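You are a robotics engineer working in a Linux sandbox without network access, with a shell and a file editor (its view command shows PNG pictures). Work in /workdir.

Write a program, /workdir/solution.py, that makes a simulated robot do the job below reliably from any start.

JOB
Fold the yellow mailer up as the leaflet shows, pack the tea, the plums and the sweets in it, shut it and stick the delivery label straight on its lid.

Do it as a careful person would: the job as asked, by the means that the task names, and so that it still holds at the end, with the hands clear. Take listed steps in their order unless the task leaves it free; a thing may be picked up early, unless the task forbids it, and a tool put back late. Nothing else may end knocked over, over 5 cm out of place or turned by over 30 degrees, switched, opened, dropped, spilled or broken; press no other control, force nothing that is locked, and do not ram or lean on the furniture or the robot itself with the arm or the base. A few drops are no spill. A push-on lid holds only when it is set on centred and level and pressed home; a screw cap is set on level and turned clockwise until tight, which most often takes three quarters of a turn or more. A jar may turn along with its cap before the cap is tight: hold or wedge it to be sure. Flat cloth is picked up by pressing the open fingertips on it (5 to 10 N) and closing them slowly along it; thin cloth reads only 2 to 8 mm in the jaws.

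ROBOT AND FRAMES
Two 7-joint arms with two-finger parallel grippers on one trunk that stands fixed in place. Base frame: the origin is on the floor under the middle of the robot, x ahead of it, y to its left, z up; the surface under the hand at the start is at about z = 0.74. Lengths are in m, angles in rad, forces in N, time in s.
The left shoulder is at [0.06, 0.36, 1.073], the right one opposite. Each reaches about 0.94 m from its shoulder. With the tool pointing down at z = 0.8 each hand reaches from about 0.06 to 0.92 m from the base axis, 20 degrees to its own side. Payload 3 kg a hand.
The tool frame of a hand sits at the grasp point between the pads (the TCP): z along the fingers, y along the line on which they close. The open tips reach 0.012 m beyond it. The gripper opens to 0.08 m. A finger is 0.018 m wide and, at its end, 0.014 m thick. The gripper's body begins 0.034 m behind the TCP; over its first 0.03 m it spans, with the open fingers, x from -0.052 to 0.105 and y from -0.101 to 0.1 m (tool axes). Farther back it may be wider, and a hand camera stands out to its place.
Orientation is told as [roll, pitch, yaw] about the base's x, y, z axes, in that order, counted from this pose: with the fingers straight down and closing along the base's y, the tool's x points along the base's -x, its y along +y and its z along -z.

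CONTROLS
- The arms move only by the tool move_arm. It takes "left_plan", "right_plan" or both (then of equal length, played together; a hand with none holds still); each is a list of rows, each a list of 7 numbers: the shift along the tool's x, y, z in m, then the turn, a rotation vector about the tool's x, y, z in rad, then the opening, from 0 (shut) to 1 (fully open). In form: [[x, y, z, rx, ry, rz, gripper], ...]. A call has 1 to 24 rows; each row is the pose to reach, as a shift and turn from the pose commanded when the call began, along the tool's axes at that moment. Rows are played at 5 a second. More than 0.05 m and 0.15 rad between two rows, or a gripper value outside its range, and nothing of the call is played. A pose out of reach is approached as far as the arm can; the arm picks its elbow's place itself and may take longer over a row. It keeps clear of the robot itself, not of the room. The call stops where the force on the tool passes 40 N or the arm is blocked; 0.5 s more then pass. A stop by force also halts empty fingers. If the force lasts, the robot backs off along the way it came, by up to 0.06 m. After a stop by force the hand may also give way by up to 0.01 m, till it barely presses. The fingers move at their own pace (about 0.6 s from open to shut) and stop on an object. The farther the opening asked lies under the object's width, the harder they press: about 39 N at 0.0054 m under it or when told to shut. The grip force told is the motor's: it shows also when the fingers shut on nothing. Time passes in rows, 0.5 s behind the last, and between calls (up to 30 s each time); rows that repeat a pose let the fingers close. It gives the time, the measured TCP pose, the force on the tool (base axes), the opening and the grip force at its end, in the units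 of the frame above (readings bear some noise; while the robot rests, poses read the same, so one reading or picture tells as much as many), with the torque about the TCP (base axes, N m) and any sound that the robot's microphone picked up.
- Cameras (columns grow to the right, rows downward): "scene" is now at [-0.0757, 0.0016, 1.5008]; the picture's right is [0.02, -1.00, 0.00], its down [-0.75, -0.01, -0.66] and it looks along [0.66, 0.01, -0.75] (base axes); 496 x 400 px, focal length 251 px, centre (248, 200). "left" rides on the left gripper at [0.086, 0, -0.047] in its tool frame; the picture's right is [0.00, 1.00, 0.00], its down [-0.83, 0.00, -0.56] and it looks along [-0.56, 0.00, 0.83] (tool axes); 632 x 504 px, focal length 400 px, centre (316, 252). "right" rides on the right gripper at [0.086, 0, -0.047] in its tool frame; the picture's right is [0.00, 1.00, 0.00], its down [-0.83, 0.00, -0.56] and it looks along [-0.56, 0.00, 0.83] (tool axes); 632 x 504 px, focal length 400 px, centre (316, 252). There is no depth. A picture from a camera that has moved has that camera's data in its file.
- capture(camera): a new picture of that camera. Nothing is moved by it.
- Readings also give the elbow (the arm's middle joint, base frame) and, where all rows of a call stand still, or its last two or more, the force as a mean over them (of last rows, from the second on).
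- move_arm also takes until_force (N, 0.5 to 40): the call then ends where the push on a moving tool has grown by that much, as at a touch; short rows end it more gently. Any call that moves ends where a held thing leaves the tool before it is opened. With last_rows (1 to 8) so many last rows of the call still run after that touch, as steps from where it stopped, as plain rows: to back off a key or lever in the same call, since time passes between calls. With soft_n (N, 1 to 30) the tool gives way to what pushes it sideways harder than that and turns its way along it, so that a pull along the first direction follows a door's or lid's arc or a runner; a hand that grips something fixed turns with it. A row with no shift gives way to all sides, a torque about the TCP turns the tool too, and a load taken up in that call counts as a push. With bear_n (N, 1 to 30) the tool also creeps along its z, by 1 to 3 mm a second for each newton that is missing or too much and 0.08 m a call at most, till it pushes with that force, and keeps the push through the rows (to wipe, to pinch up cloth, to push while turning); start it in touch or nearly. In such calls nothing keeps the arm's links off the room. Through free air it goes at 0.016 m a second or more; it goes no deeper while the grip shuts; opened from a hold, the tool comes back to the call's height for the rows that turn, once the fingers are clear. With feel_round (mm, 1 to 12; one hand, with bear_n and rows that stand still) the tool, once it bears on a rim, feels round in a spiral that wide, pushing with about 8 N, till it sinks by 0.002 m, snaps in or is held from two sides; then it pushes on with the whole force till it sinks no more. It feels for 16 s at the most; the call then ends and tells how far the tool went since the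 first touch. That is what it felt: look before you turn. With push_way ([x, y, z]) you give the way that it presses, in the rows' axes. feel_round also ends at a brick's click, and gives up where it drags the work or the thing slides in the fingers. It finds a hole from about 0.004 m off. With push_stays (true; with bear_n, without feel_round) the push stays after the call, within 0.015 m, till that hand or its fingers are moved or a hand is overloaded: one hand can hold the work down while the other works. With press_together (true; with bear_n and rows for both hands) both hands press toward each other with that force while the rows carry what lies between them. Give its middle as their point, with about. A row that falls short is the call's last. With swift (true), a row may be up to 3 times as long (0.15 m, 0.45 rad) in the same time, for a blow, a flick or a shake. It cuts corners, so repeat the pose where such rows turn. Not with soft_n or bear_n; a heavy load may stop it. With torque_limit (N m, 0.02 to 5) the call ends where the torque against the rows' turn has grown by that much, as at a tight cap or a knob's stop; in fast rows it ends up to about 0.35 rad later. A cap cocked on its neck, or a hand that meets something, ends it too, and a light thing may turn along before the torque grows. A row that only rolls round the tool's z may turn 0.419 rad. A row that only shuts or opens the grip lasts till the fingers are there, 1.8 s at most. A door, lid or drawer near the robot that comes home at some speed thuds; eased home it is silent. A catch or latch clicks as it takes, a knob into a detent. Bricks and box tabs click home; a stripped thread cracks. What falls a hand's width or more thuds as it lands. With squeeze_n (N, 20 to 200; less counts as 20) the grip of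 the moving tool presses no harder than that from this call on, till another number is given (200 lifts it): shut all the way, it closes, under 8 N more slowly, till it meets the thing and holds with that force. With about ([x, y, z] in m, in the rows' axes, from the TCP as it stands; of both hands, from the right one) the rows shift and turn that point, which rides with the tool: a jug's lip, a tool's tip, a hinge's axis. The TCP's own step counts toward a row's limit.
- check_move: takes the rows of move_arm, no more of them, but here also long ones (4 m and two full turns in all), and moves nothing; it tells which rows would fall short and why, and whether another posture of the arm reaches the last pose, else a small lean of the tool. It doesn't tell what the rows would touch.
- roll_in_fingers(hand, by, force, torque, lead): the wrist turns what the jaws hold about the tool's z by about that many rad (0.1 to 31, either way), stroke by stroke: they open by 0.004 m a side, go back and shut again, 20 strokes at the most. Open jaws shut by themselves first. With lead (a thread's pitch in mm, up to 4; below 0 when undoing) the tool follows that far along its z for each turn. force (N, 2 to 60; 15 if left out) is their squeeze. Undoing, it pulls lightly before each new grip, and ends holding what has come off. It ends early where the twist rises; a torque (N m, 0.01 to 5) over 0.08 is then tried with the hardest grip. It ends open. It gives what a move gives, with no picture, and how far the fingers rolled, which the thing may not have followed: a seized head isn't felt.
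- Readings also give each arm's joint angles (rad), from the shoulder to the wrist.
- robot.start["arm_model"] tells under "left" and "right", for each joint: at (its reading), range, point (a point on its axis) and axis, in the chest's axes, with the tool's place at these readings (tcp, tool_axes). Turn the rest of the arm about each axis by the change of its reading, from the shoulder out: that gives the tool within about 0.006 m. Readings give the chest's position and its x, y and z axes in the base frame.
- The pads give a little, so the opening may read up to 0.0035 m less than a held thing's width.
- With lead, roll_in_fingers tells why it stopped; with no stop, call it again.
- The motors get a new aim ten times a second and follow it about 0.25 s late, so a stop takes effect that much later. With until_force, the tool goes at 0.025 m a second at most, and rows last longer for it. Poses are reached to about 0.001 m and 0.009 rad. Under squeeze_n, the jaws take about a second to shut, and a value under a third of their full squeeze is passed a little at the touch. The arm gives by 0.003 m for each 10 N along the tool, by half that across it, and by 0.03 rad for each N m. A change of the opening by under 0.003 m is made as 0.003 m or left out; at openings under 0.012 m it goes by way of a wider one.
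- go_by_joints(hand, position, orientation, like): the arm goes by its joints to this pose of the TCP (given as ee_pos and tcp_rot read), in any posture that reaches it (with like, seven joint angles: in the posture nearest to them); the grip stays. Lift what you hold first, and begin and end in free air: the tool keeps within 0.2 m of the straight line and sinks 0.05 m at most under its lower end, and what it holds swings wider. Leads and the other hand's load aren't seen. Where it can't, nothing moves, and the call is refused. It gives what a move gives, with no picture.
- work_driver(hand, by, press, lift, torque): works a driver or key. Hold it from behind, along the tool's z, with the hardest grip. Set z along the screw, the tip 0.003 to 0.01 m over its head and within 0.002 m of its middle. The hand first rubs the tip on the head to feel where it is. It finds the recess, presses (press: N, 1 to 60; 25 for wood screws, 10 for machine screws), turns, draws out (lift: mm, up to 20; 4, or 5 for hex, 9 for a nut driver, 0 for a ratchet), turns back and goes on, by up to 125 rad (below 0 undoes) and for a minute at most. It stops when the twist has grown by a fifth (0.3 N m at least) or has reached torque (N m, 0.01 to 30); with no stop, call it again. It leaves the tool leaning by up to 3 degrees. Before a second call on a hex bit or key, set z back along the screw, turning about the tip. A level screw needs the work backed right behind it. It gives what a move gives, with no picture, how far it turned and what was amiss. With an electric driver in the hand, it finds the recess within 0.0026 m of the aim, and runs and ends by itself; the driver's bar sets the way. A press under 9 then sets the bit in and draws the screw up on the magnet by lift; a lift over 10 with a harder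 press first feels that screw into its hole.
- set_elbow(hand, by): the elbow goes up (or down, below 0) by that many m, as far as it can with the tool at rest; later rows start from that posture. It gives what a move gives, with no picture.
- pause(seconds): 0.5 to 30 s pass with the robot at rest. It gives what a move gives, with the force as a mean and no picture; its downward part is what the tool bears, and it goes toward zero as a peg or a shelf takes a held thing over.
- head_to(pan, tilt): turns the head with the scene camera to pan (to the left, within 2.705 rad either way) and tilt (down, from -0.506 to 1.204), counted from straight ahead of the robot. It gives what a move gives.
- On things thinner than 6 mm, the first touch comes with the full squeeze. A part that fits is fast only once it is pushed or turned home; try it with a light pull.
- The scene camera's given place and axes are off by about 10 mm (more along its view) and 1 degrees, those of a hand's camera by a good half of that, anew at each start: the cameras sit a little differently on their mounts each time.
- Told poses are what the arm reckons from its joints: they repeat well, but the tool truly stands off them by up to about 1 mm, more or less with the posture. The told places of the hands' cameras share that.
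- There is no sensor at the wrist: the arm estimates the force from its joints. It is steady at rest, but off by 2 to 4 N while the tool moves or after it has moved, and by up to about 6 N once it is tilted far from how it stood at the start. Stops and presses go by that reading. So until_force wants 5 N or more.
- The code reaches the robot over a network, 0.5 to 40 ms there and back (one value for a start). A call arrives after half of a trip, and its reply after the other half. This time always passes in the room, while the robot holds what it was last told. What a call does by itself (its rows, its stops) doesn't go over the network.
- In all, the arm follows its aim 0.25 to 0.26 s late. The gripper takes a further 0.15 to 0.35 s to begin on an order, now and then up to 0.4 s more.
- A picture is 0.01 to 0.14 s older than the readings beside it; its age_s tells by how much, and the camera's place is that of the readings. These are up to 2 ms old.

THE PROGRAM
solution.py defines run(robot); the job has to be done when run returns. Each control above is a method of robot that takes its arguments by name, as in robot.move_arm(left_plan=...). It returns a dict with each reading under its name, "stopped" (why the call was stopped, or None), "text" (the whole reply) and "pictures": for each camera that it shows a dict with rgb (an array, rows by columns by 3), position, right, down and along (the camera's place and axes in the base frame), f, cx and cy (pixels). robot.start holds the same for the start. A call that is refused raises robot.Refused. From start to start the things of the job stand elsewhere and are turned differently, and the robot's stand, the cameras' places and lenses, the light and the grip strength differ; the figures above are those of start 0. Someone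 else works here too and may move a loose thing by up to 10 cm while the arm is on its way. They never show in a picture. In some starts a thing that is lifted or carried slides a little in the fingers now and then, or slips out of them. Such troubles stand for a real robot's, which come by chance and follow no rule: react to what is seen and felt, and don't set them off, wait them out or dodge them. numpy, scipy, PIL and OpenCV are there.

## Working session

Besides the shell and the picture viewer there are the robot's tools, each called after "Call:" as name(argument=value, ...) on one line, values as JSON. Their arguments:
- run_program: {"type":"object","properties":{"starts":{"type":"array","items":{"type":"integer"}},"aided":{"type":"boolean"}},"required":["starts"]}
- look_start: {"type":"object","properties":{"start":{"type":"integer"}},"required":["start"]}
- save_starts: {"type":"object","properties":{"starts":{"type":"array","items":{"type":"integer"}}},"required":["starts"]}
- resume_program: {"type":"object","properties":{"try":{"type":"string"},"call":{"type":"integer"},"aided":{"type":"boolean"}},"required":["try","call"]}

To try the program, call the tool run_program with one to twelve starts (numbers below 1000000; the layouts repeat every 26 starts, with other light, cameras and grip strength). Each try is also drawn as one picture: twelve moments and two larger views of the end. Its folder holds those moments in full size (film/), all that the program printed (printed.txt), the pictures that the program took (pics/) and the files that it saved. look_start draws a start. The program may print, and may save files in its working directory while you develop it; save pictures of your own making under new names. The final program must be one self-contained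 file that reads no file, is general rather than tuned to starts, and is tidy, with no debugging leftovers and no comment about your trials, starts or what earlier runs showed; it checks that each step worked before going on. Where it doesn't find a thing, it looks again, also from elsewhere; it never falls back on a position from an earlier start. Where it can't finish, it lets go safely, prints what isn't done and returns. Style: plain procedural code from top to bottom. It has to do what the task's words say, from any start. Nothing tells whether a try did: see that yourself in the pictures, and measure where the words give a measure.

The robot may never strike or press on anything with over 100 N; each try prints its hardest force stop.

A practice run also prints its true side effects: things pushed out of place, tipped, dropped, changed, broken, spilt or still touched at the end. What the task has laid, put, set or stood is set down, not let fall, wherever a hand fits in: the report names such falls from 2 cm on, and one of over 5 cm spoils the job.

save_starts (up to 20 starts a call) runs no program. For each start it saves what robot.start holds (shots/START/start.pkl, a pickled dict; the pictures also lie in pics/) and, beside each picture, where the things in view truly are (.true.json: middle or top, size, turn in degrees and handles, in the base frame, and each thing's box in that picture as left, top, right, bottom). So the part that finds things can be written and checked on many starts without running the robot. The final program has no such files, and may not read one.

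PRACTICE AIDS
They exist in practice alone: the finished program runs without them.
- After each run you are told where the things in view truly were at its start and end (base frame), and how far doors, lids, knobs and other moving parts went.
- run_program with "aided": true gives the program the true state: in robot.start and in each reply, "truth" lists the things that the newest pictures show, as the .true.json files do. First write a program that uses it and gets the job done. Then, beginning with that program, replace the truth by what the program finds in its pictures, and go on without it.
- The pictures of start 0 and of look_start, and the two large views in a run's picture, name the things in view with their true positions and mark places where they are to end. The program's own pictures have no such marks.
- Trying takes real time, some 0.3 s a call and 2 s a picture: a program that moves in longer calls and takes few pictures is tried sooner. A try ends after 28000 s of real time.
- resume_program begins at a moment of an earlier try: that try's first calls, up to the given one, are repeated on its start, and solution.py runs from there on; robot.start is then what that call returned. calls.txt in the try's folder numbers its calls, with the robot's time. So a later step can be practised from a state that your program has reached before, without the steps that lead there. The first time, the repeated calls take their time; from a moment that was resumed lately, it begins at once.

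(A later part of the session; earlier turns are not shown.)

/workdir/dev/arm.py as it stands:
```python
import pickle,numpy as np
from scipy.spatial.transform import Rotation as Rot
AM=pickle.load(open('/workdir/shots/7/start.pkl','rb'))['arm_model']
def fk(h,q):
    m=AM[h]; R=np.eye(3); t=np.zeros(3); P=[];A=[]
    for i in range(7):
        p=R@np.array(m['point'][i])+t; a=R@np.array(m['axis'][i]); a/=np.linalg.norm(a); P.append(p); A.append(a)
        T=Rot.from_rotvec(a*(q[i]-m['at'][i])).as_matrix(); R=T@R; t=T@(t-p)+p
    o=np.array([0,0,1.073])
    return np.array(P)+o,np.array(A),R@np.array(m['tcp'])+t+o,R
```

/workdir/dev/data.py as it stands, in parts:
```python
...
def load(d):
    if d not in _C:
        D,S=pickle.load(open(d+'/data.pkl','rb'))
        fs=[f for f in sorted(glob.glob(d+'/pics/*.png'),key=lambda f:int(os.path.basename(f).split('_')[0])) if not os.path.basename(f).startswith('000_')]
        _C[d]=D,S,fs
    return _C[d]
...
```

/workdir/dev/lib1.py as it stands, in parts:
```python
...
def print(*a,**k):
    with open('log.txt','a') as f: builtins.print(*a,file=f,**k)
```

```bash
cd /workdir; cat dev/src/c_see.py dev/src/d1_look.py
```

```text
# ---------------------------------------------------------------- seeing
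# A thing is a list of convex solids. Its place and its angles are found by fitting their outline to a colour map.

HUES = {'mailer': (32, 64, 0.62), 'sweets': (8, 33, 0.45), 'tea': (80, 190, 0.22), 'plums': (275, 350, 0.22)}
CAMERAS = ('scene', 'left', 'right')


def project(view, points, mount=None):
    """Pixels and depths of points. `mount` is how far the camera sits off its told place and axes."""
    mount = world['mounts'][view['camera']] if mount is None else mount
    local = ((points - view['position']) @ view['axes'] - mount[:3]) @ turned(mount[3:])
    depth = np.maximum(local[..., 2], 0.005)
    return view['centre'] + view['f'] * local[..., :2] / depth[..., None], depth


def on_plane(view, pixels, height=0.0):
    """Where the rays of pixels meet the level plane at `height` over the table."""
    mount = world['mounts'][view['camera']]
    rays = np.concatenate([(pixels - view['centre']) / view['f'], np.ones_like(pixels[..., :1])], -1)
    rays = rays @ (view['axes'] @ turned(mount[3:])).T
    eye = view['position'] + view['axes'] @ mount[:3]
    return eye + rays * (TABLE + height - eye[2]) / np.minimum(rays[..., 2:], -0.01)


def sample(image, pixels):
    pixels = np.asarray(pixels, np.float32)
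    return cv2.remap(image, pixels[..., 0], pixels[..., 1], cv2.INTER_LINEAR, borderMode=cv2.BORDER_REPLICATE)


def painted(view, solids, shrink=1):
    """The pixels that the solids cover, in a picture `shrink` times smaller."""
    mask = np.zeros([n // shrink for n in view['value'].shape], np.uint8)
    for solid in solids:
        pixels, depth = project(view, solid)
        if depth.min() > 0.01:
            cv2.fillConvexPoly(mask, cv2.convexHull((((pixels + 0.5) / shrink - 0.5) * 8).astype(np.int32)), 1, shift=3)
    return mask > 0


def pixel_grid(view):
    rows, columns = view['value'].shape
    return np.dstack(np.meshgrid(np.arange(columns), np.arange(rows))).astype(float)


def make_view(camera, picture, arms):
    """A picture with the pixels that show the table and those that an arm hides.
    Its colours are balanced on the grey of the table in that camera's first picture."""
    rgb = picture['rgb'].astype(np.float32)
    view = {'camera': camera, 'position': np.array(picture['position']), 'f': picture['f'],
            'axes': np.array([picture['right'], picture['down'], picture['along']]).T,
            'centre': vec(picture['cx'], picture['cy']) - 0.5, 'value': rgb.max(2)}
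    view['hidden'] = painted(view, arms)
    ground = on_plane(view, pixel_grid(view))
    view['table'] = (abs(ground[..., 0] - world['edge'] - 0.25) < 0.25) & (abs(ground[..., 1]) < 0.57)
    usable = view['table'] & ~view['hidden']
    if camera not in world['greys']:
        seen = cv2.blur(rgb, (5, 5))[usable][::7]
        blue = seen[:, 2] / (seen.sum(1) + 1)
        world['greys'][camera] = np.median(seen[blue > np.percentile(blue, 90) - 0.05], 0)
    grey = world['greys'][camera]
    hue, saturation, value = cv2.split(cv2.cvtColor(cv2.GaussianBlur(rgb * (grey.mean() / grey), (0, 0), 0.6), cv2.COLOR_RGB2HSV))
    plain = value[usable & (saturation < 0.15)]
    view.update(hue=hue, saturation=saturation * value / (value + 8), value=value / (np.median(plain) if len(plain) > 5000 else grey.mean()))
    return view


def take_view(camera):
    picture = world['robot'].capture(camera=camera)['pictures'][camera]
    arms = [solid for side in HAND for solid in finger_solids(side) + arm_solids(side) * (HAND[side] != camera)]
    return make_view(camera, picture, arms)


def colour_map(view, name):
    """About 1 where the picture has the colour of that thing, 0 on the table."""
    low, high, saturation = HUES[name]
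    return (view['saturation'] / saturation * ((view['hue'] > low) & (view['hue'] < high))).astype(np.float32)


def seam_map(view):
    """How sharply the brightness changes; the cut edges of the card show in it as lines."""
    sharpness = cv2.morphologyEx(np.log(view['value'] + 0.1), cv2.MORPH_GRADIENT, np.ones((3, 3)))
    return cv2.GaussianBlur(np.minimum(sharpness, 0.4), (0, 0), 1.5) * ~view['hidden']


def outline_samples(view, solids, mount):
    """Points along the common outline of the solids: the two corners each lies between, its part of the way, its normal."""
    corners = np.vstack(solids)
    pixels, depth = project(view, corners, mount)
    hulls, pairs, parts = [], [], []
    for first, solid in zip(np.cumsum([0] + [len(s) for s in solids]), solids):
        if depth[first:first + len(solid)].min() < 0.02:
            continue
        hull = first + cv2.convexHull(pixels[first:first + len(solid)].astype(np.float32), returnPoints=False).ravel()
        hulls.append(hull)
        for a, b in zip(hull, np.roll(hull, -1)):
            count = int(np.linalg.norm(corners[a] - corners[b]) / 0.005) * (np.linalg.norm(pixels[a] - pixels[b]) > 2)
            pairs += [(a, b)] * count
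            parts += list((np.arange(count) + 0.5) / max(count, 1))
    pairs, parts = np.array(pairs, int).reshape(-1, 2), np.array(parts)[:, None]

    def normals_of(a, b):
        along = pixels[b] - pixels[a]
        return along[:, ::-1] * vec(1, -1) / (np.linalg.norm(along, axis=1, keepdims=True) + 1e-9)

    normals = normals_of(*pairs.T)
    spots = project(view, corners[pairs[:, 0]] * (1 - parts) + corners[pairs[:, 1]] * parts, mount)[0]
    keep = ((spots > 4) & (spots < vec(*view['value'].shape[::-1]) - 5)).all(1)
    for hull in hulls:
        sides = normals_of(hull, np.roll(hull, -1))
        for out in (0.3, 3.5):
            keep &= ((spots + out * normals) @ sides.T - (pixels[hull] * sides).sum(1)).max(1) > 0
    keep[keep] = ~view['hidden'][spots[keep, 1].astype(int), spots[keep, 0].astype(int)]
    return pairs[keep], parts[keep], normals[keep]


def find_edges(colour, spots, normals, reach):
    """How far out along each normal, within `reach` pixels, the colour ends; NaN where it doesn't."""
    taps = np.linspace(-1, 1, 33) * reach[:, None]
    profile = sample(colour, spots[:, None] + taps[..., None] * normals[:, None])
    high, low = profile.max(1, keepdims=True), profile.min(1, keepdims=True)
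    profile = profile - (np.minimum(high, 1.2) + low) / 2
    ends = (profile[:, :-1] > 0) & (profile[:, 1:] <= 0) & (high - low > 0.45)
    crossing = taps[:, :-1] + np.diff(taps) * profile[:, :-1] / np.maximum(-np.diff(profile), 1e-6)
    crossing = np.where(ends, crossing, np.inf)
    best = crossing[np.arange(len(spots)), abs(crossing).argmin(1)]
    return np.where(np.isfinite(best), best, np.nan)


def fit_outline(views, colours, build, guess, spread, reaches=(0.012, 0.007, 0.004, 0.003, 0.003)):
    """Refines the values named in `spread`, which tells how far each may be off its guess.
    Returns the values and, for each view, how many points of the outline were in sight and how many of them fit."""
    names, prior = list(spread), np.array(list(spread.values()))

    def values_at(change):
        return {**guess, **{name: guess.get(name, 0) + step for name, step in zip(names, change * prior)}}

    def mount_of(values, view):
        return world['mounts'][view['camera']] + [values.get((view['camera'], i), 0) for i in range(6)]

    def spots_of(values, samples):
        corners = np.vstack(build(values))
        return [project(view, corners[pairs[:, 0]] * (1 - parts) + corners[pairs[:, 1]] * parts, mount_of(values, view))
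                for view, (pairs, parts, _) in zip(views, samples)]

    def outward(values, samples):
        return np.concatenate([(spots * s[2]).sum(1) for (spots, _), s in zip(spots_of(values, samples), samples)])

    change, counts = np.zeros(len(names)), []
    for reach in reaches:
        values = values_at(change)
        samples = [outline_samples(view, build(values), mount_of(values, view)) for view in views]
        gaps, noise = [], []
        for view, colour, (spots, depth), (_, _, normals) in zip(views, colours, spots_of(values, samples), samples):
            gaps.append(find_edges(colour, spots, normals, reach * view['f'] / depth + 2) if len(spots) else depth)
            noise.append(np.hypot(0.5, 0.0006 * view['f'] / depth))
        counts = [(len(g), int((abs(g) < 2.5 * n).sum())) for g, n in zip(gaps, noise)]
        gaps, noise = np.concatenate(gaps), np.concatenate(noise)
        found, now = np.isfinite(gaps), outward(values, samples)
        slopes = np.array([outward(values_at(change + 0.01 * step), samples) - now for step in np.eye(len(names))]).T / 0.01
        slopes, gaps = (slopes / noise[:, None])[found], (gaps / noise)[found]
        step = np.zeros(len(names))
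        for _ in range(6):
            weighted = slopes.T * 0.3 / (1 + ((gaps - slopes @ step) / (reach * 400)) ** 2)
            step = np.linalg.solve(weighted @ slopes + np.eye(len(names)), weighted @ gaps - change)
        change += step
    return values_at(change), np.array(counts)


def area_score(views, colours, build, centre):
    """Makes a function that tells how much of the colour, in square cm, a thing covers, less how much of other colours."""
    gains = []
    for view, colour in zip(views, colours):
        shrink = 2 if view['camera'] == 'scene' else 4
        gain = np.where(colour > 0.5, np.where(view['table'], 1, 0.3 * (view['saturation'] < 0.85)), -1) * ~view['hidden']
        gain = cv2.resize(gain.astype(np.float32), [n // shrink for n in gain.shape[::-1]], interpolation=cv2.INTER_AREA)
        gains.append((view, shrink, gain * (100 * shrink * np.linalg.norm(view['position'] - centre) / view['f']) ** 2))

    def score(values):
        solids = build(values)
        return sum(gain[painted(view, solids, shrink)].sum() for view, shrink, gain in gains)

    return score


def climb(score, values, steps, rounds=3):
    """Changes one value at a time for as long as the score grows, in ever smaller steps."""
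    best = score(values)
    for scale in 0.5 ** np.arange(rounds):
        for _ in range(12):
            before = best
            for name, step in steps.items():
                for sign in (1, -1):
                    trial = {**values, name: values[name] + sign * step * scale}
                    gain = score(trial)
                    if gain > best + 0.2:
                        values, best = trial, gain
                        break
            if best == before:
                break
    return values, best


def opened(mask, size):
    """The mask without its parts that are thinner than `size` pixels."""
    return cv2.morphologyEx(mask.astype(np.uint8), cv2.MORPH_OPEN, np.ones((size, size)))


def blobs(mask, least):
    """The pixels of the mask's blobs of at least that size, the largest first."""
    count, labels, stats, _ = cv2.connectedComponentsWithStats(mask.astype(np.uint8))
    order = [i for i in 1 + np.argsort(-stats[1:, cv2.CC_STAT_AREA]) if stats[i, cv2.CC_STAT_AREA] >= least]
    return [np.argwhere(labels == i)[:, ::-1].astype(float) for i in order[:10]]


def from_above(view, image, xs, ys):
    """The picture laid out on the table, with x down its rows and y along its columns."""
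    x, y = np.meshgrid(xs, ys, indexing='ij')
    return sample(image.astype(np.float32), project(view, np.dstack([x, y, np.full_like(x, TABLE)]))[0])


# ---------------------------------------------------------------- looking

def view_pose(side, tip=(0.24, -0.05, 0.25), camera=0, lean=(8, 0), place=None):
    """A pose beside the mailer, clear of its lid, from which the hand's camera sees it."""
    x, y, yaw = world['mailer'] if place is None else place
    square = -90 * DEG + np.clip(wrap(yaw + 90 * DEG), -0.4, 0.4)
    return pose_at(side, tip, tool_axes(camera, lean), FULL, place=vec(np.clip(x, 0.47, world['edge'] + 0.28), y, square))


def park(side, place=None):
    """Takes a hand up and out to its view pose."""
    if world['doing'][side] == 'parked':
        return
    if world['doing'][side] != 'moving':
        draw_back(side)
    position, axes, width = aim(side)
    clear = position + UP * max(0, TABLE + 0.13 - position[2])
    beside = view_pose(side, (0.2 - 0.07 * axes[2, 2], -0.05, 0.2), place=place)[0]
    move_both({side: [(clear, axes, width), (beside, axes, FULL)]})
    swing(side, view_pose(side, place=place))
    world['doing'][side] = 'parked'


def park_both():
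    for side in sorted(HAND, key=lambda side: world['doing'][side] != 'moving'):
        park(side)


def parked_views():
    return [take_view('scene')] + [take_view(HAND[side]) for side in HAND if world['doing'][side] == 'parked']


def look(*panels):
    """Measures where the mailer stands and how far the named panels are folded."""
    views = parked_views()
    guess = {**world['folds'], **values_of(world['mailer'])}
    values, fit = measure_mailer(views, guess, panels, 1)
    if fit < 0.7:
        values, fit = max((values, fit), measure_mailer(views, guess, panels, 4), key=lambda result: result[1])
    values = dev_look(views, panels, values, fit)
    check(fit > 0.45, 'the mailer could not be made out')
    world['mailer'] = place_of(values)
    world['folds'].update({name: values[name] for name in panels})


def measure_mailer(views, guess, panels, stride):
    """Returns the place and angles that fit the views best, and the share of the outline that fits."""
    colours = [colour_map(view, 'mailer') for view in views]
    score = area_score(views, colours, mailer_solids, in_base((0, 0, 0)))
    if stride > 1:
        guess = climb(score, guess, {'x': 0.008 * stride, 'y': 0.008 * stride, 'yaw': 3 * stride})[0]
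    for name in panels * stride:
        guess = max(({**guess, name: angle} for angle in range(0, 37 if name == 'rock' else 131, 6)), key=score)
    guess = climb(score, guess, {'x': 0.008, 'y': 0.008, 'yaw': 3, **dict.fromkeys(panels, 6)})[0]
    spread = {'x': 0.01, 'y': 0.01, 'yaw': 3, **{name: 3 for name, angle in world['folds'].items() if angle > 5}, **dict.fromkeys(panels, 8)}
    values, counts = fit_outline(views, colours, mailer_solids, guess, spread)
    seams = [(view, seam_map(view)) for view in views if view['camera'] != 'scene']
    for name in panels:
        if name[0] in ('front ear', 'back ear', 'wing', 'inner') and seams:
            values = max(({**values, name: angle} for angle in range(0, 131, 2)), key=lambda trial: score(trial) + 80 * on_seam(seams, trial, name))
    return values, counts[:, 1].sum() / max(counts[:, 0].sum(), 1)


def on_seam(seams, values, name):
    """How well the cut edge of a flap lies on a line in the pictures."""
    outline = np.array(PANELS[name][3])
    edge = np.array([(*(a + (b - a) * part), HALF_CARD) for a, b in zip(outline, outline[1:])
                     for part in np.arange(0, 1, 0.002 / np.linalg.norm(b - a))])
    axes, shift = panel_places(values)[name]
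    points = placed(edge @ axes.T + shift, place_of(values))
    return np.mean([sample(seam, project(view, points)[0][None]).mean() for view, seam in seams])


def find_table_edge(view):
    """The x at which the grey of the table top begins."""
    xs = np.arange(0.1, 0.7, 0.002)
    colour = np.percentile(from_above(view, view['saturation'], xs, np.arange(-0.45, 0.45, 0.01)), 30, axis=1)
    step = 10 + np.argmax([colour[i - 8:i].mean() - colour[i:i + 8].mean() - colour[i:i + 60].mean() for i in range(10, 220)])
    part = colour[step - 5:step + 7]
    top = part.argmax()
    return np.interp(-(part[top] + part[-1]) / 2, -np.minimum.accumulate(part[top:]), xs[step - 5 + top:step + 7])


def find_blank(view):
    """Searches the scene picture for the flat blank."""
    colour = colour_map(view, 'mailer')
    spots = blobs(opened((colour > 0.5) & view['table'], 3), 300)
    check(spots, 'the mailer was not seen')
    middle = on_plane(view, spots[0]).mean(0)
    score = area_score([view], [colour], mailer_solids, middle)
    trials = [values_of(vec(*middle[:2] - 0.06 * way(yaw + 90), yaw * DEG)) for yaw in range(0, 360, 15)]
    trials = [climb(score, trial, {'x': 0.02, 'y': 0.02, 'yaw': 6}) for trial in sorted(trials, key=score)[-4:]]
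    return max(trials, key=lambda trial: trial[1])[0]


def map_table(view):
    """Finds the bare parts of the table top, the foot of the leaflet and roughly the label on its feeder."""
    xs, ys = np.arange(0, 0.7, 0.005) + world['edge'], np.arange(-0.75, 0.75, 0.005)
    x, y = np.meshgrid(xs, ys, indexing='ij')
    value, saturation, hidden = (from_above(view, view[name], xs, ys) for name in ('value', 'saturation', 'hidden'))
    grey, light = (saturation < 0.25) & (hidden < 0.5), np.log(value + 0.01)
    terms = np.dstack([np.ones_like(x), x, y, x * y, y * y])
    bare = grey & (x < xs[84]) & (abs(y) < 0.55) & (abs(light) < 0.5)
    for limit in (0.25, 0.15, 0.1, 0.07):
        excess = light - terms @ np.linalg.lstsq(terms[bare], light[bare], rcond=None)[0]
        bare &= abs(excess) < limit

    def points_of(cells):
        return np.c_[xs[cells[:, 1].astype(int)], ys[cells[:, 0].astype(int)]]

    roomy = cv2.erode((grey & (abs(excess) < 0.25)).astype(np.uint8), np.ones((21, 21)), borderValue=0) > 0
    world['bare'] = np.c_[x[roomy], y[roomy]][::7]
    leaflet = blobs(opened(grey & (excess > 0.15) & (x > xs[70]) & (abs(y) < 0.5), 2), 200)
    feeder = blobs(opened((excess < -0.45) & (saturation < 0.5) & (hidden < 0.5) & (abs(y) < 0.68) & (x > xs[6]) & (x < xs[124]), 5), 150)
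    check(leaflet and feeder, 'the leaflet or the label feeder was not seen')
    foot = points_of(leaflet[0])
    world['leaflet'] = np.array([(foot[foot[:, 1] == column, 0].min(), column) for column in np.unique(foot[:, 1])])
    middle = points_of(feeder[0]).mean(0)
    world['label'] = vec(*on_plane(view, project(view, vec(*middle, TABLE))[0], FEEDER[2] * 0.7)[:2] - vec(0.02, 0), -90 * DEG)


def survey():
    """Finds the table and the things on it, and learns from views of the flat blank how the cameras sit on their mounts."""
    note_reply(world['robot'].head_to(pan=0.0, tilt=0.85))
    move_both({side: [(vec(0.45, -0.3 * side, TABLE + 0.42), tool_axes(-90 * side), FULL)] for side in HAND})
    world['edge'] = find_table_edge(take_view('scene'))
    views = [take_view(camera) for camera in CAMERAS]
    guess = find_blank(views[0])
    world['mailer'] = place_of(guess)
    for stand in [((0.19, -0.10, 0.27), -80, (22, -5)), ((0.2, 0.02, 0.21), 35, (10, 0)), ()]:
        stop = move_both({side: [view_pose(side, *stand)] for side in HAND})
        check(not stop, stop)
        views += [take_view(HAND[side]) for side in HAND]
    world['doing'] = dict.fromkeys(HAND, 'parked')
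    colours = [colour_map(view, 'mailer') for view in views]
    guess = climb(area_score(views[1:], colours[1:], mailer_solids, in_base((0, 0, 0))), guess, {'x': 0.01, 'y': 0.01, 'yaw': 2})[0]
    spread = {'x': 0.02, 'y': 0.02, 'yaw': 3, **{(camera, i): 0.015 for camera in CAMERAS for i in range(6)}}
    values, counts = fit_outline(views, colours, mailer_solids, guess, spread, (0.025, 0.02, 0.012, 0.007, 0.004, 0.003, 0.003))
    log('survey', counts.tolist(), [np.round([values[c, i] * 1000 for i in range(6)], 1) for c in CAMERAS])
    check((counts[:, 1] > 0.6 * counts[:, 0]).all(), 'the views of the blank do not agree')
    for camera in CAMERAS:
        world['mounts'][camera] += [values[camera, i] for i in range(6)]
    world['mailer'], world['edge'] = place_of(values), find_table_edge(views[0])
    map_table(views[0])
    for name in CARTONS:
        world['cartons'][name] = find_carton(name, views[:1])
        if world['cartons'][name] is None:
            seek_carton(name)
    find_label()
    park_both()
    dev_survey()


def find_carton(name, views, low=0.0):
    """The place of a carton whose underside is `low` over the table, by the view in which it shows largest."""
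    def solids(values):
        return [placed(block(CARTONS[name], low), place_of(values))]

    found = []
    for view in views:
        patches = cv2.morphologyEx((colour_map(view, name) > 0.55).astype(np.uint8), cv2.MORPH_CLOSE, np.ones((3, 3)))
        for pixels in blobs(opened(patches & ~view['hidden'], 2 if view['camera'] == 'scene' else 7), 25):
            hull = cv2.convexHull(pixels.astype(np.int32))
            outline = on_plane(view, hull[:, 0].astype(float), low + 0.015)[:, :2].astype(np.float32)
            (x, y), size, _ = cv2.minAreaRect(outline)
            if 0.02 < min(size) < 0.09 and 0.045 < max(size) < 0.125 and 0 < x - world['edge'] < 0.6 and abs(y) < 0.66:
                found.append((len(pixels), view, hull, x, y))
    if not found:
        return None
    _, view, hull, x, y = max(found, key=lambda entry: entry[0])
    colour = cv2.fillConvexPoly(np.zeros_like(view['value']), hull, 1)
    score = area_score([{**view, 'table': True}], [colour], solids, vec(x, y, TABLE))
    guess = max(({'x': x, 'y': y, 'yaw': yaw} for yaw in range(0, 180, 10)), key=score)
    guess = climb(score, guess, {'x': 0.004, 'y': 0.004, 'yaw': 5})[0]
    return place_of(fit_outline([view], [cv2.blur(colour, (3, 3))], solids, guess, {'x': 0.005, 'y': 0.005, 'yaw': 8})[0])


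def label_solids(height):
    return lambda values: [placed(block(LABEL, height), place_of(values))]


def find_label():
    """The right hand looks at the label on its feeder; the label's y points from its free end toward the feeder."""
    for _ in range(3):
        x, y, _ = world['label']
        move(1, (vec(x - 0.03, y, TABLE + 0.22), tool_axes(180), FULL))
        view = take_view('right')
        ground = on_plane(view, pixel_grid(view), FEEDER[2])[..., :2]
        near = (np.linalg.norm(ground - (x, y), axis=2) < 0.13) & ~view['hidden']
        dark = blobs(opened(near & (view['value'] < 0.65) & (view['saturation'] < 0.5), 7), 3000)
        if not dark:
            continue
        feeder = cv2.fillConvexPoly(np.zeros_like(view['value']), cv2.convexHull(np.vstack(dark).astype(np.int32)), 1) > 0
        white = np.percentile(view['value'][feeder], 93)
        colour = np.clip((view['value'] / white - 0.6) / 0.4, 0, 1).astype(np.float32)
        paper = cv2.morphologyEx(((colour > 0.55) & feeder).astype(np.uint8), cv2.MORPH_CLOSE, np.ones((11, 11)))
        for pixels in blobs(opened(paper, 25), 3000)[:1]:
            middle, size, angle = cv2.minAreaRect(on_plane(view, pixels, FEEDER[2])[:, :2].astype(np.float32))
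            yaw = angle + 90 * (size[0] > size[1])
            yaw += 180 * ((on_plane(view, np.vstack(dark), FEEDER[2])[:, :2].mean(0) - middle) @ way(yaw + 90) < 0)
            values, counts = fit_outline([view], [colour], label_solids(FEEDER[2]), {'x': middle[0], 'y': middle[1], 'yaw': wrap(yaw, 360)},
                                         {'x': 0.005, 'y': 0.005, 'yaw': 5}, (0.004, 0.003, 0.002))
            world['label'] = place_of(values)
            log('label', world['label'], size, counts.tolist(), white)
            if counts[0, 1] > 30 and np.linalg.norm(world['label'][:2] - (x, y)) < 0.05:
                return
    raise Failed('the label was not seen')
```

```bash
cd /workdir; cat dev/ik.py | head -80; cat /tmp/u4.py 2>/dev/null | head -40; python3 -c "
import json,numpy as np
L=json.load(open('dev/layouts.json'))
print(type(L)); k=list(L)[0] if isinstance(L,dict) else 0; print(L[k])
"
```

```text
import numpy as np
from scipy.optimize import least_squares
from scipy.spatial.transform import Rotation as Rot
import sys; sys.path.insert(0,'/workdir/dev')
from arm import fk, AM
def ik(side,pose,q0=None,swivel=0.0):
    """elbow-up IK (swivel>0: elbow outward). returns q, margin to limits, err"""
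    h='right' if side>0 else 'left'; m=AM[h]; T0=np.array(m['tool_axes']).T; rg=np.array(m['range'])
    def f(q):
        P,A,t,R=fk(h,q); S,E,W=P[1],P[3],P[5]
        n=np.cross([0,0,1],W-S); n/=np.linalg.norm(n)
        return np.r_[(t-pose[0])*5,Rot.from_matrix(R@T0@pose[1].T).as_rotvec(),0.05*((E-S)@n+side*swivel)]
    best=None
    for j7 in ([0,-1.8,1.8] if q0 is None else [None]):
        q=np.array([side*0.7,-0.2,0,2.3,0,1.0,j7]) if q0 is None else q0
        r=least_squares(f,np.clip(q,rg[:,0]+1e-3,rg[:,1]-1e-3),bounds=(rg[:,0],rg[:,1]),max_nfev=40)
        if best is None or r.cost<best.cost-1e-9: best=r
        if best.cost<1e-8: break
    q=best.x; mg=np.minimum(q-rg[:,0],rg[:,1]-q)
    return q,mg,np.linalg.norm(best.fun[:6]),fk(h,q)[0]
import sys,json; sys.path.insert(0,'/workdir/dev')
from ik import ik
exec(open('/workdir/dev/data.py').read())
L=json.load(open('/workdir/dev/layouts.json'))
def worst(path):
    q=None; out=[]
    for p in path:
        q,mg,err,_=ik(1,p,q); out.append((mg.min()-err*10,int(mg.argmin())+1))
    m=min(out); return '%.2f/J%d'%m
print('pick',' '.join(k+':'+worst(picking_path(vec(*l['label'][:2],l['label'][2]*DEG),17)[1::6]) for k,l in L.items()))
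for W in [(0.54,0.1,-84),(0.5,0.02,-90),(0.51,-0.04,-96),(0.56,0.22,-114),(0.53,0.24,-84),(0.54,0.22,-72),(0.56,0.02,-90),(0.54,0.06,-72),(0.53,0.14,-114),(0.56,0.1,-72)]:
    pl=vec(W[0],W[1],W[2]*DEG); world['mailer']=pl; place=vec(*in_base(LABEL_SPOT)[:2],pl[2])
    print(W,worst([at_height(laying_path(place)[0],0.28)]),worst(laying_path(place)+[pose_at(1,(0,-0.0133,0.068),tool_axes(0,(0,24)),0.03,(0,0.015,TIP),place)]))
<class 'dict'>
{'edge': 0.285, 'm': [0.602, 0.081, -40.0], 'tea': [0.652, 0.499, 5.0], 'plums': [0.503, 0.359, -106.0], 'sweets': [0.635, 0.401, -31.0], 'label': [0.485, -0.379, -95.0], 'feeder': [0.528, -0.382, -95.0], 'leaf': [0.9016309001969384, 0.1400000000000008, -93.4203559051289]}
```

```bash
cd /workdir; cat dev/mock.py; cat dev/brief.sh; cat dev/build.sh; ls; ls runs 2>/dev/null | tail -5
```

```text
# kinematic mock: catches exceptions, records poses; python3 dev/mock.py LAYOUT...
import glob,pickle,json,time,sys,os,numpy as np
os.makedirs('/tmp/mock',exist_ok=True); os.chdir('/tmp/mock')
for f in sorted(glob.glob('/workdir/dev/src/*.py')): exec(compile(open(f).read(),f,'exec'))
L=json.load(open('/workdir/dev/layouts.json'))
import inspect
log=lambda *a: VERB and print(*a)
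record=lambda *a,**k: None
VERB=int(os.environ.get('V',0))
S={}; POSES=[]
class Mock:
    class Refused(Exception): pass
    def __init__(s,n):
        s.start=pickle.load(open(f'/workdir/shots/{n}/start.pkl','rb')); s.r={k:v for k,v in s.start.items() if k not in('pictures','truth')}
        world['reading']=s.r; s.pose={side:measured(side) for side in HAND}; s.t=0; s.held=0
    def reply(s,**k):
        for side,(p,R,w) in s.pose.items():
            h=HAND[side]; s.r[h+'_ee_pos']=list(p); s.r[h+'_tcp_rot']=list(Rotation.from_matrix(R@TOOL_DOWN).as_euler('xyz')); s.r[h+'_opening']=max(w,S['held'] if side<0 and S['held'] else 0.0027)
            s.r[h+'_elbow']=[0.1,-0.36*side,1.39]
        return {**s.r,'t':s.t,'stopped':None,'text':'',**k}
    def rec(s,fast,kind='row'):
        st=[f.function for f in inspect.stack(0) if f.filename.startswith('/workdir/dev/src') and f.function not in('g','move','move_both','attempt','run','feel','set_width','<dictcomp>')]
        for q in fast: POSES.append(dict(q,stack=st,mailer=S['m'].copy(),folds=dict(S['folds']),kind=kind))
    def move_arm(s,**k):
        st=dict(s.pose); plans={side:k[h+'_plan'] for side,h in HAND.items() if h+'_plan' in k}; out=[]
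        n=len(next(iter(plans.values()))); assert 1<=n<=24
        for i in range(n):
            for side,pl in plans.items():
                r=np.array(pl[i]); p=(st[side][0]+st[side][1]@r[:3],st[side][1]@turned(r[3:6]),r[6]*FULL); o=s.pose[side]
                assert np.linalg.norm(p[0]-o[0])<=0.05 and np.linalg.norm(turn_of(p[1]@o[1].T))<=0.15
                s.pose[side]=p
            out.append(dict(pose=dict(s.pose),moving=list(plans)))
        s.rec(out); s.t+=n*0.2+0.5
        seat='seat_tabs' in POSES[-1]['stack']
        touch='until_force' in k and not {'spread_cartons','pick_carton'}&set(POSES[-1]['stack'])
        return s.reply(stopped='touch' if touch else None,heard='click' if seat else '')
    def go_by_joints(s,hand,position,orientation,like):
        side=1 if hand=='right' else -1; s.pose[side]=(np.array(position),Rotation.from_euler('xyz',orientation).as_matrix()@TOOL_DOWN,s.pose[side][2]); s.t+=3
        s.rec([dict(pose=dict(s.pose),moving=[side])],'joints'); return s.reply()
    def pause(s,seconds): s.t+=seconds; return s.reply()
    def head_to(s,**k): return s.reply()
    def check_move(s,**k): return {'text':'every row is in reach'}
    def capture(s,camera):
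        S['pics']+=1
        pic=dict(s.start['pictures'][camera])
        if camera!='scene':
            p,R,_=s.pose[1 if camera=='right' else -1]
            pic.update(position=p+R@[0.086,0,-0.047],right=R@[0,1,0],down=R@unit([-0.83,0,-0.56]),along=R@unit([-0.56,0,0.83]))
        v={'camera':camera,'position':np.array(pic['position']),'f':pic['f'],'axes':np.array([pic['right'],pic['down'],pic['along']]).T,'centre':vec(pic['cx'],pic['cy'])-0.5,'value':np.zeros(pic['rgb'].shape[:2])}
        keep=world['mounts']; world['mounts']={camera:np.zeros(6)}
        g=on_plane(v,pixel_grid(v)); im=np.zeros(pic['rgb'].shape,np.uint8); im[:]=(110,85,20); l=S['l']
        im[(g[...,0]>l['edge'])&(g[...,0]<l['edge']+0.8)&(abs(g[...,1])<0.73)]=120
        lf=l['leaf'] or [l['edge']+0.62,l['m'][1]*0.7,-90]; lab=vec(*l['label'][:2],l['label'][2]*DEG)
        things=[([placed([(x,y,z) for x in(-.21,.21) for y,z in((-0.04,0),(0.04,0.265))],vec(*lf[:2],lf[2]*DEG))],(190,190,190)),([placed(block(FEEDER,0,FEEDER_BEHIND),lab)],(35,37,42)),
                ([placed(block(LABEL,0.075),lab)],(200,200,200)),(mailer_solids({**S['folds'],**values_of(S['m'])}),(170,125,15))]
        things+=[([placed(block(CARTONS[n]),S['c'][n])],c) for n,c in(('tea',(10,90,55)),('plums',(90,20,80)),('sweets',(190,90,30)))]
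        for so,c in things: im[painted(v,so)]=c
        world['mounts']=keep
        return s.reply(pictures={camera:{**pic,'rgb':im}})
def after(name,fn):
    f=globals()[name]
    def wrapped(*a,**k):
        r=f(*a,**k); fn(*a); return r
    globals()[name]=wrapped
def before(name,fn):
    f=globals()[name]
    def wrapped(*a,**k):
        fn(*a); return f(*a,**k)
    globals()[name]=wrapped
F=lambda **k: S['folds'].update(k)
before('drag_mailer',lambda g:(S.update(m=g.copy()),S.update(drags=S['drags']+1)))
after('lift_front_edge',lambda side,x,c,*a: F(back=20) if c>0 else F(front=74))
before('look',lambda *p:S.update(m=world['mailer'].copy()) if inspect.stack(0)[2].function in('slide_mailer',) or inspect.stack(0)[3].function=='slide_mailer' else None)
after('sweep_wing',lambda *a:F(back=72))
is_packed=lambda n:True
after('fold_ear',lambda side,end,r:S['folds'].update({(('back ear' if end>0 else 'front ear'),side):82,'back':63,'front':63}))
after('raise_side_wall',lambda side,f:S['folds'].update({('outer',side):38,('inner',side):46,'front':max(72,S['folds']['front'])}))
after('roll_side_wall',lambda side:S['folds'].update(dict.fromkeys(['front','back',('outer',side),('inner',side),('top',side),('front ear',side),('back ear',side)],89)))
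after('take_label',lambda:None)
is_on_feeder=lambda:False
label_on_lid=lambda:(vec(0.02,0,0),0)
before('pick_carton',lambda n:S.update(held=CARTONS[n][0]))
after('set_aside',lambda n,spot:(S['c'].update({n:world['cartons'][n]}),S.update(held=0,aside=S['aside']+[n])))
def packed(*p):
    if np.linalg.norm(in_mailer(p[-1][0])[:2])<0.06:
        n=[k for k in CARTONS if abs(BERTHS[k]-in_mailer(p[-1][0])[0])<0.002][0]; S['c'][n]=vec(*in_base((BERTHS[n],0,0))[:2],S['m'][2]); S['held']=0
after('carry',packed)
before('look',lambda *p:[S['folds'].update({k:92}) for k in p if k[0]=='wing'])
after('tuck_lid_in',lambda s:F(lid=91,tuck=90))
def dev_look(views,panels,values,fit):
    true={**S['folds'],**values_of(S['m'])}
    log('look',panels,round(fit,2),{nm(k):round(values[k]-true[k],3) for k in true if abs(values[k]-true[k])>(0.001 if k in('x','y') else 2)})
    return {**values,**true}
def mock(n,last=None):
    l=L[str(n)]; POSES.clear(); P['last']=last
    S.update(l=l,m=vec(*l['m'][:2],l['m'][2]*DEG),folds=dict.fromkeys([*PANELS,'rock'],0.0),c={k:vec(*l[k][:2],l[k][2]*DEG) for k in CARTONS},held=0,pics=0,drags=0,aside=[])
    r=Mock(n); t0=time.time(); CALLS[0]=0; run(r)
    print(n,'t=%.0f calls=%d pics=%d drags=%d'%(r.t,CALLS[0],S['pics'],S['drags']),S['aside'],'hand',world['edge hand'],'E',np.round(world['edge place'][:2],2),'G',np.round(world['wing place']/[1,1,DEG],2),'W',np.round(world['work place']/[1,1,DEG],2),'%.0fs'%(time.time()-t0))
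    pickle.dump(POSES,open(f'/tmp/mock/poses{n}.pkl','wb'))
if __name__=='__main__':
    for a in sys.argv[1:]: mock(int(a),os.environ.get('LAST'))
#!/bin/bash
# brief summary of the last (or given) run
cd /workdir; n=${1:-$(ls runs | cut -d_ -f1 | sort -n | tail -1)}
for d in runs/${n}_*; do echo "== $d $(grep -m1 '^plan' $d/log.txt | tr -s ' ' | cut -c5-)"; grep -E "FAILED|TEXT|REFUSED|STOP|Error|label seen|tray .*sweets" $d/log.txt | grep -v "left the tool" | cut -c1-${W:-150} | head -${N:-8}; grep DONE $d/log.txt | tail -1; done
#!/bin/bash
# usage: build.sh runfile
cd /workdir/dev/src; cat [a-y]*_*.py z_dev.py "../$1" > /workdir/solution.py; python3 -c "import ast;ast.parse(open('/workdir/solution.py').read())"
dev
m1.png
m2.png
pics
runs
shots
solution.py
start0
summ.py
072_start35
072_start39
072_start42
072_start46
072_start49
```

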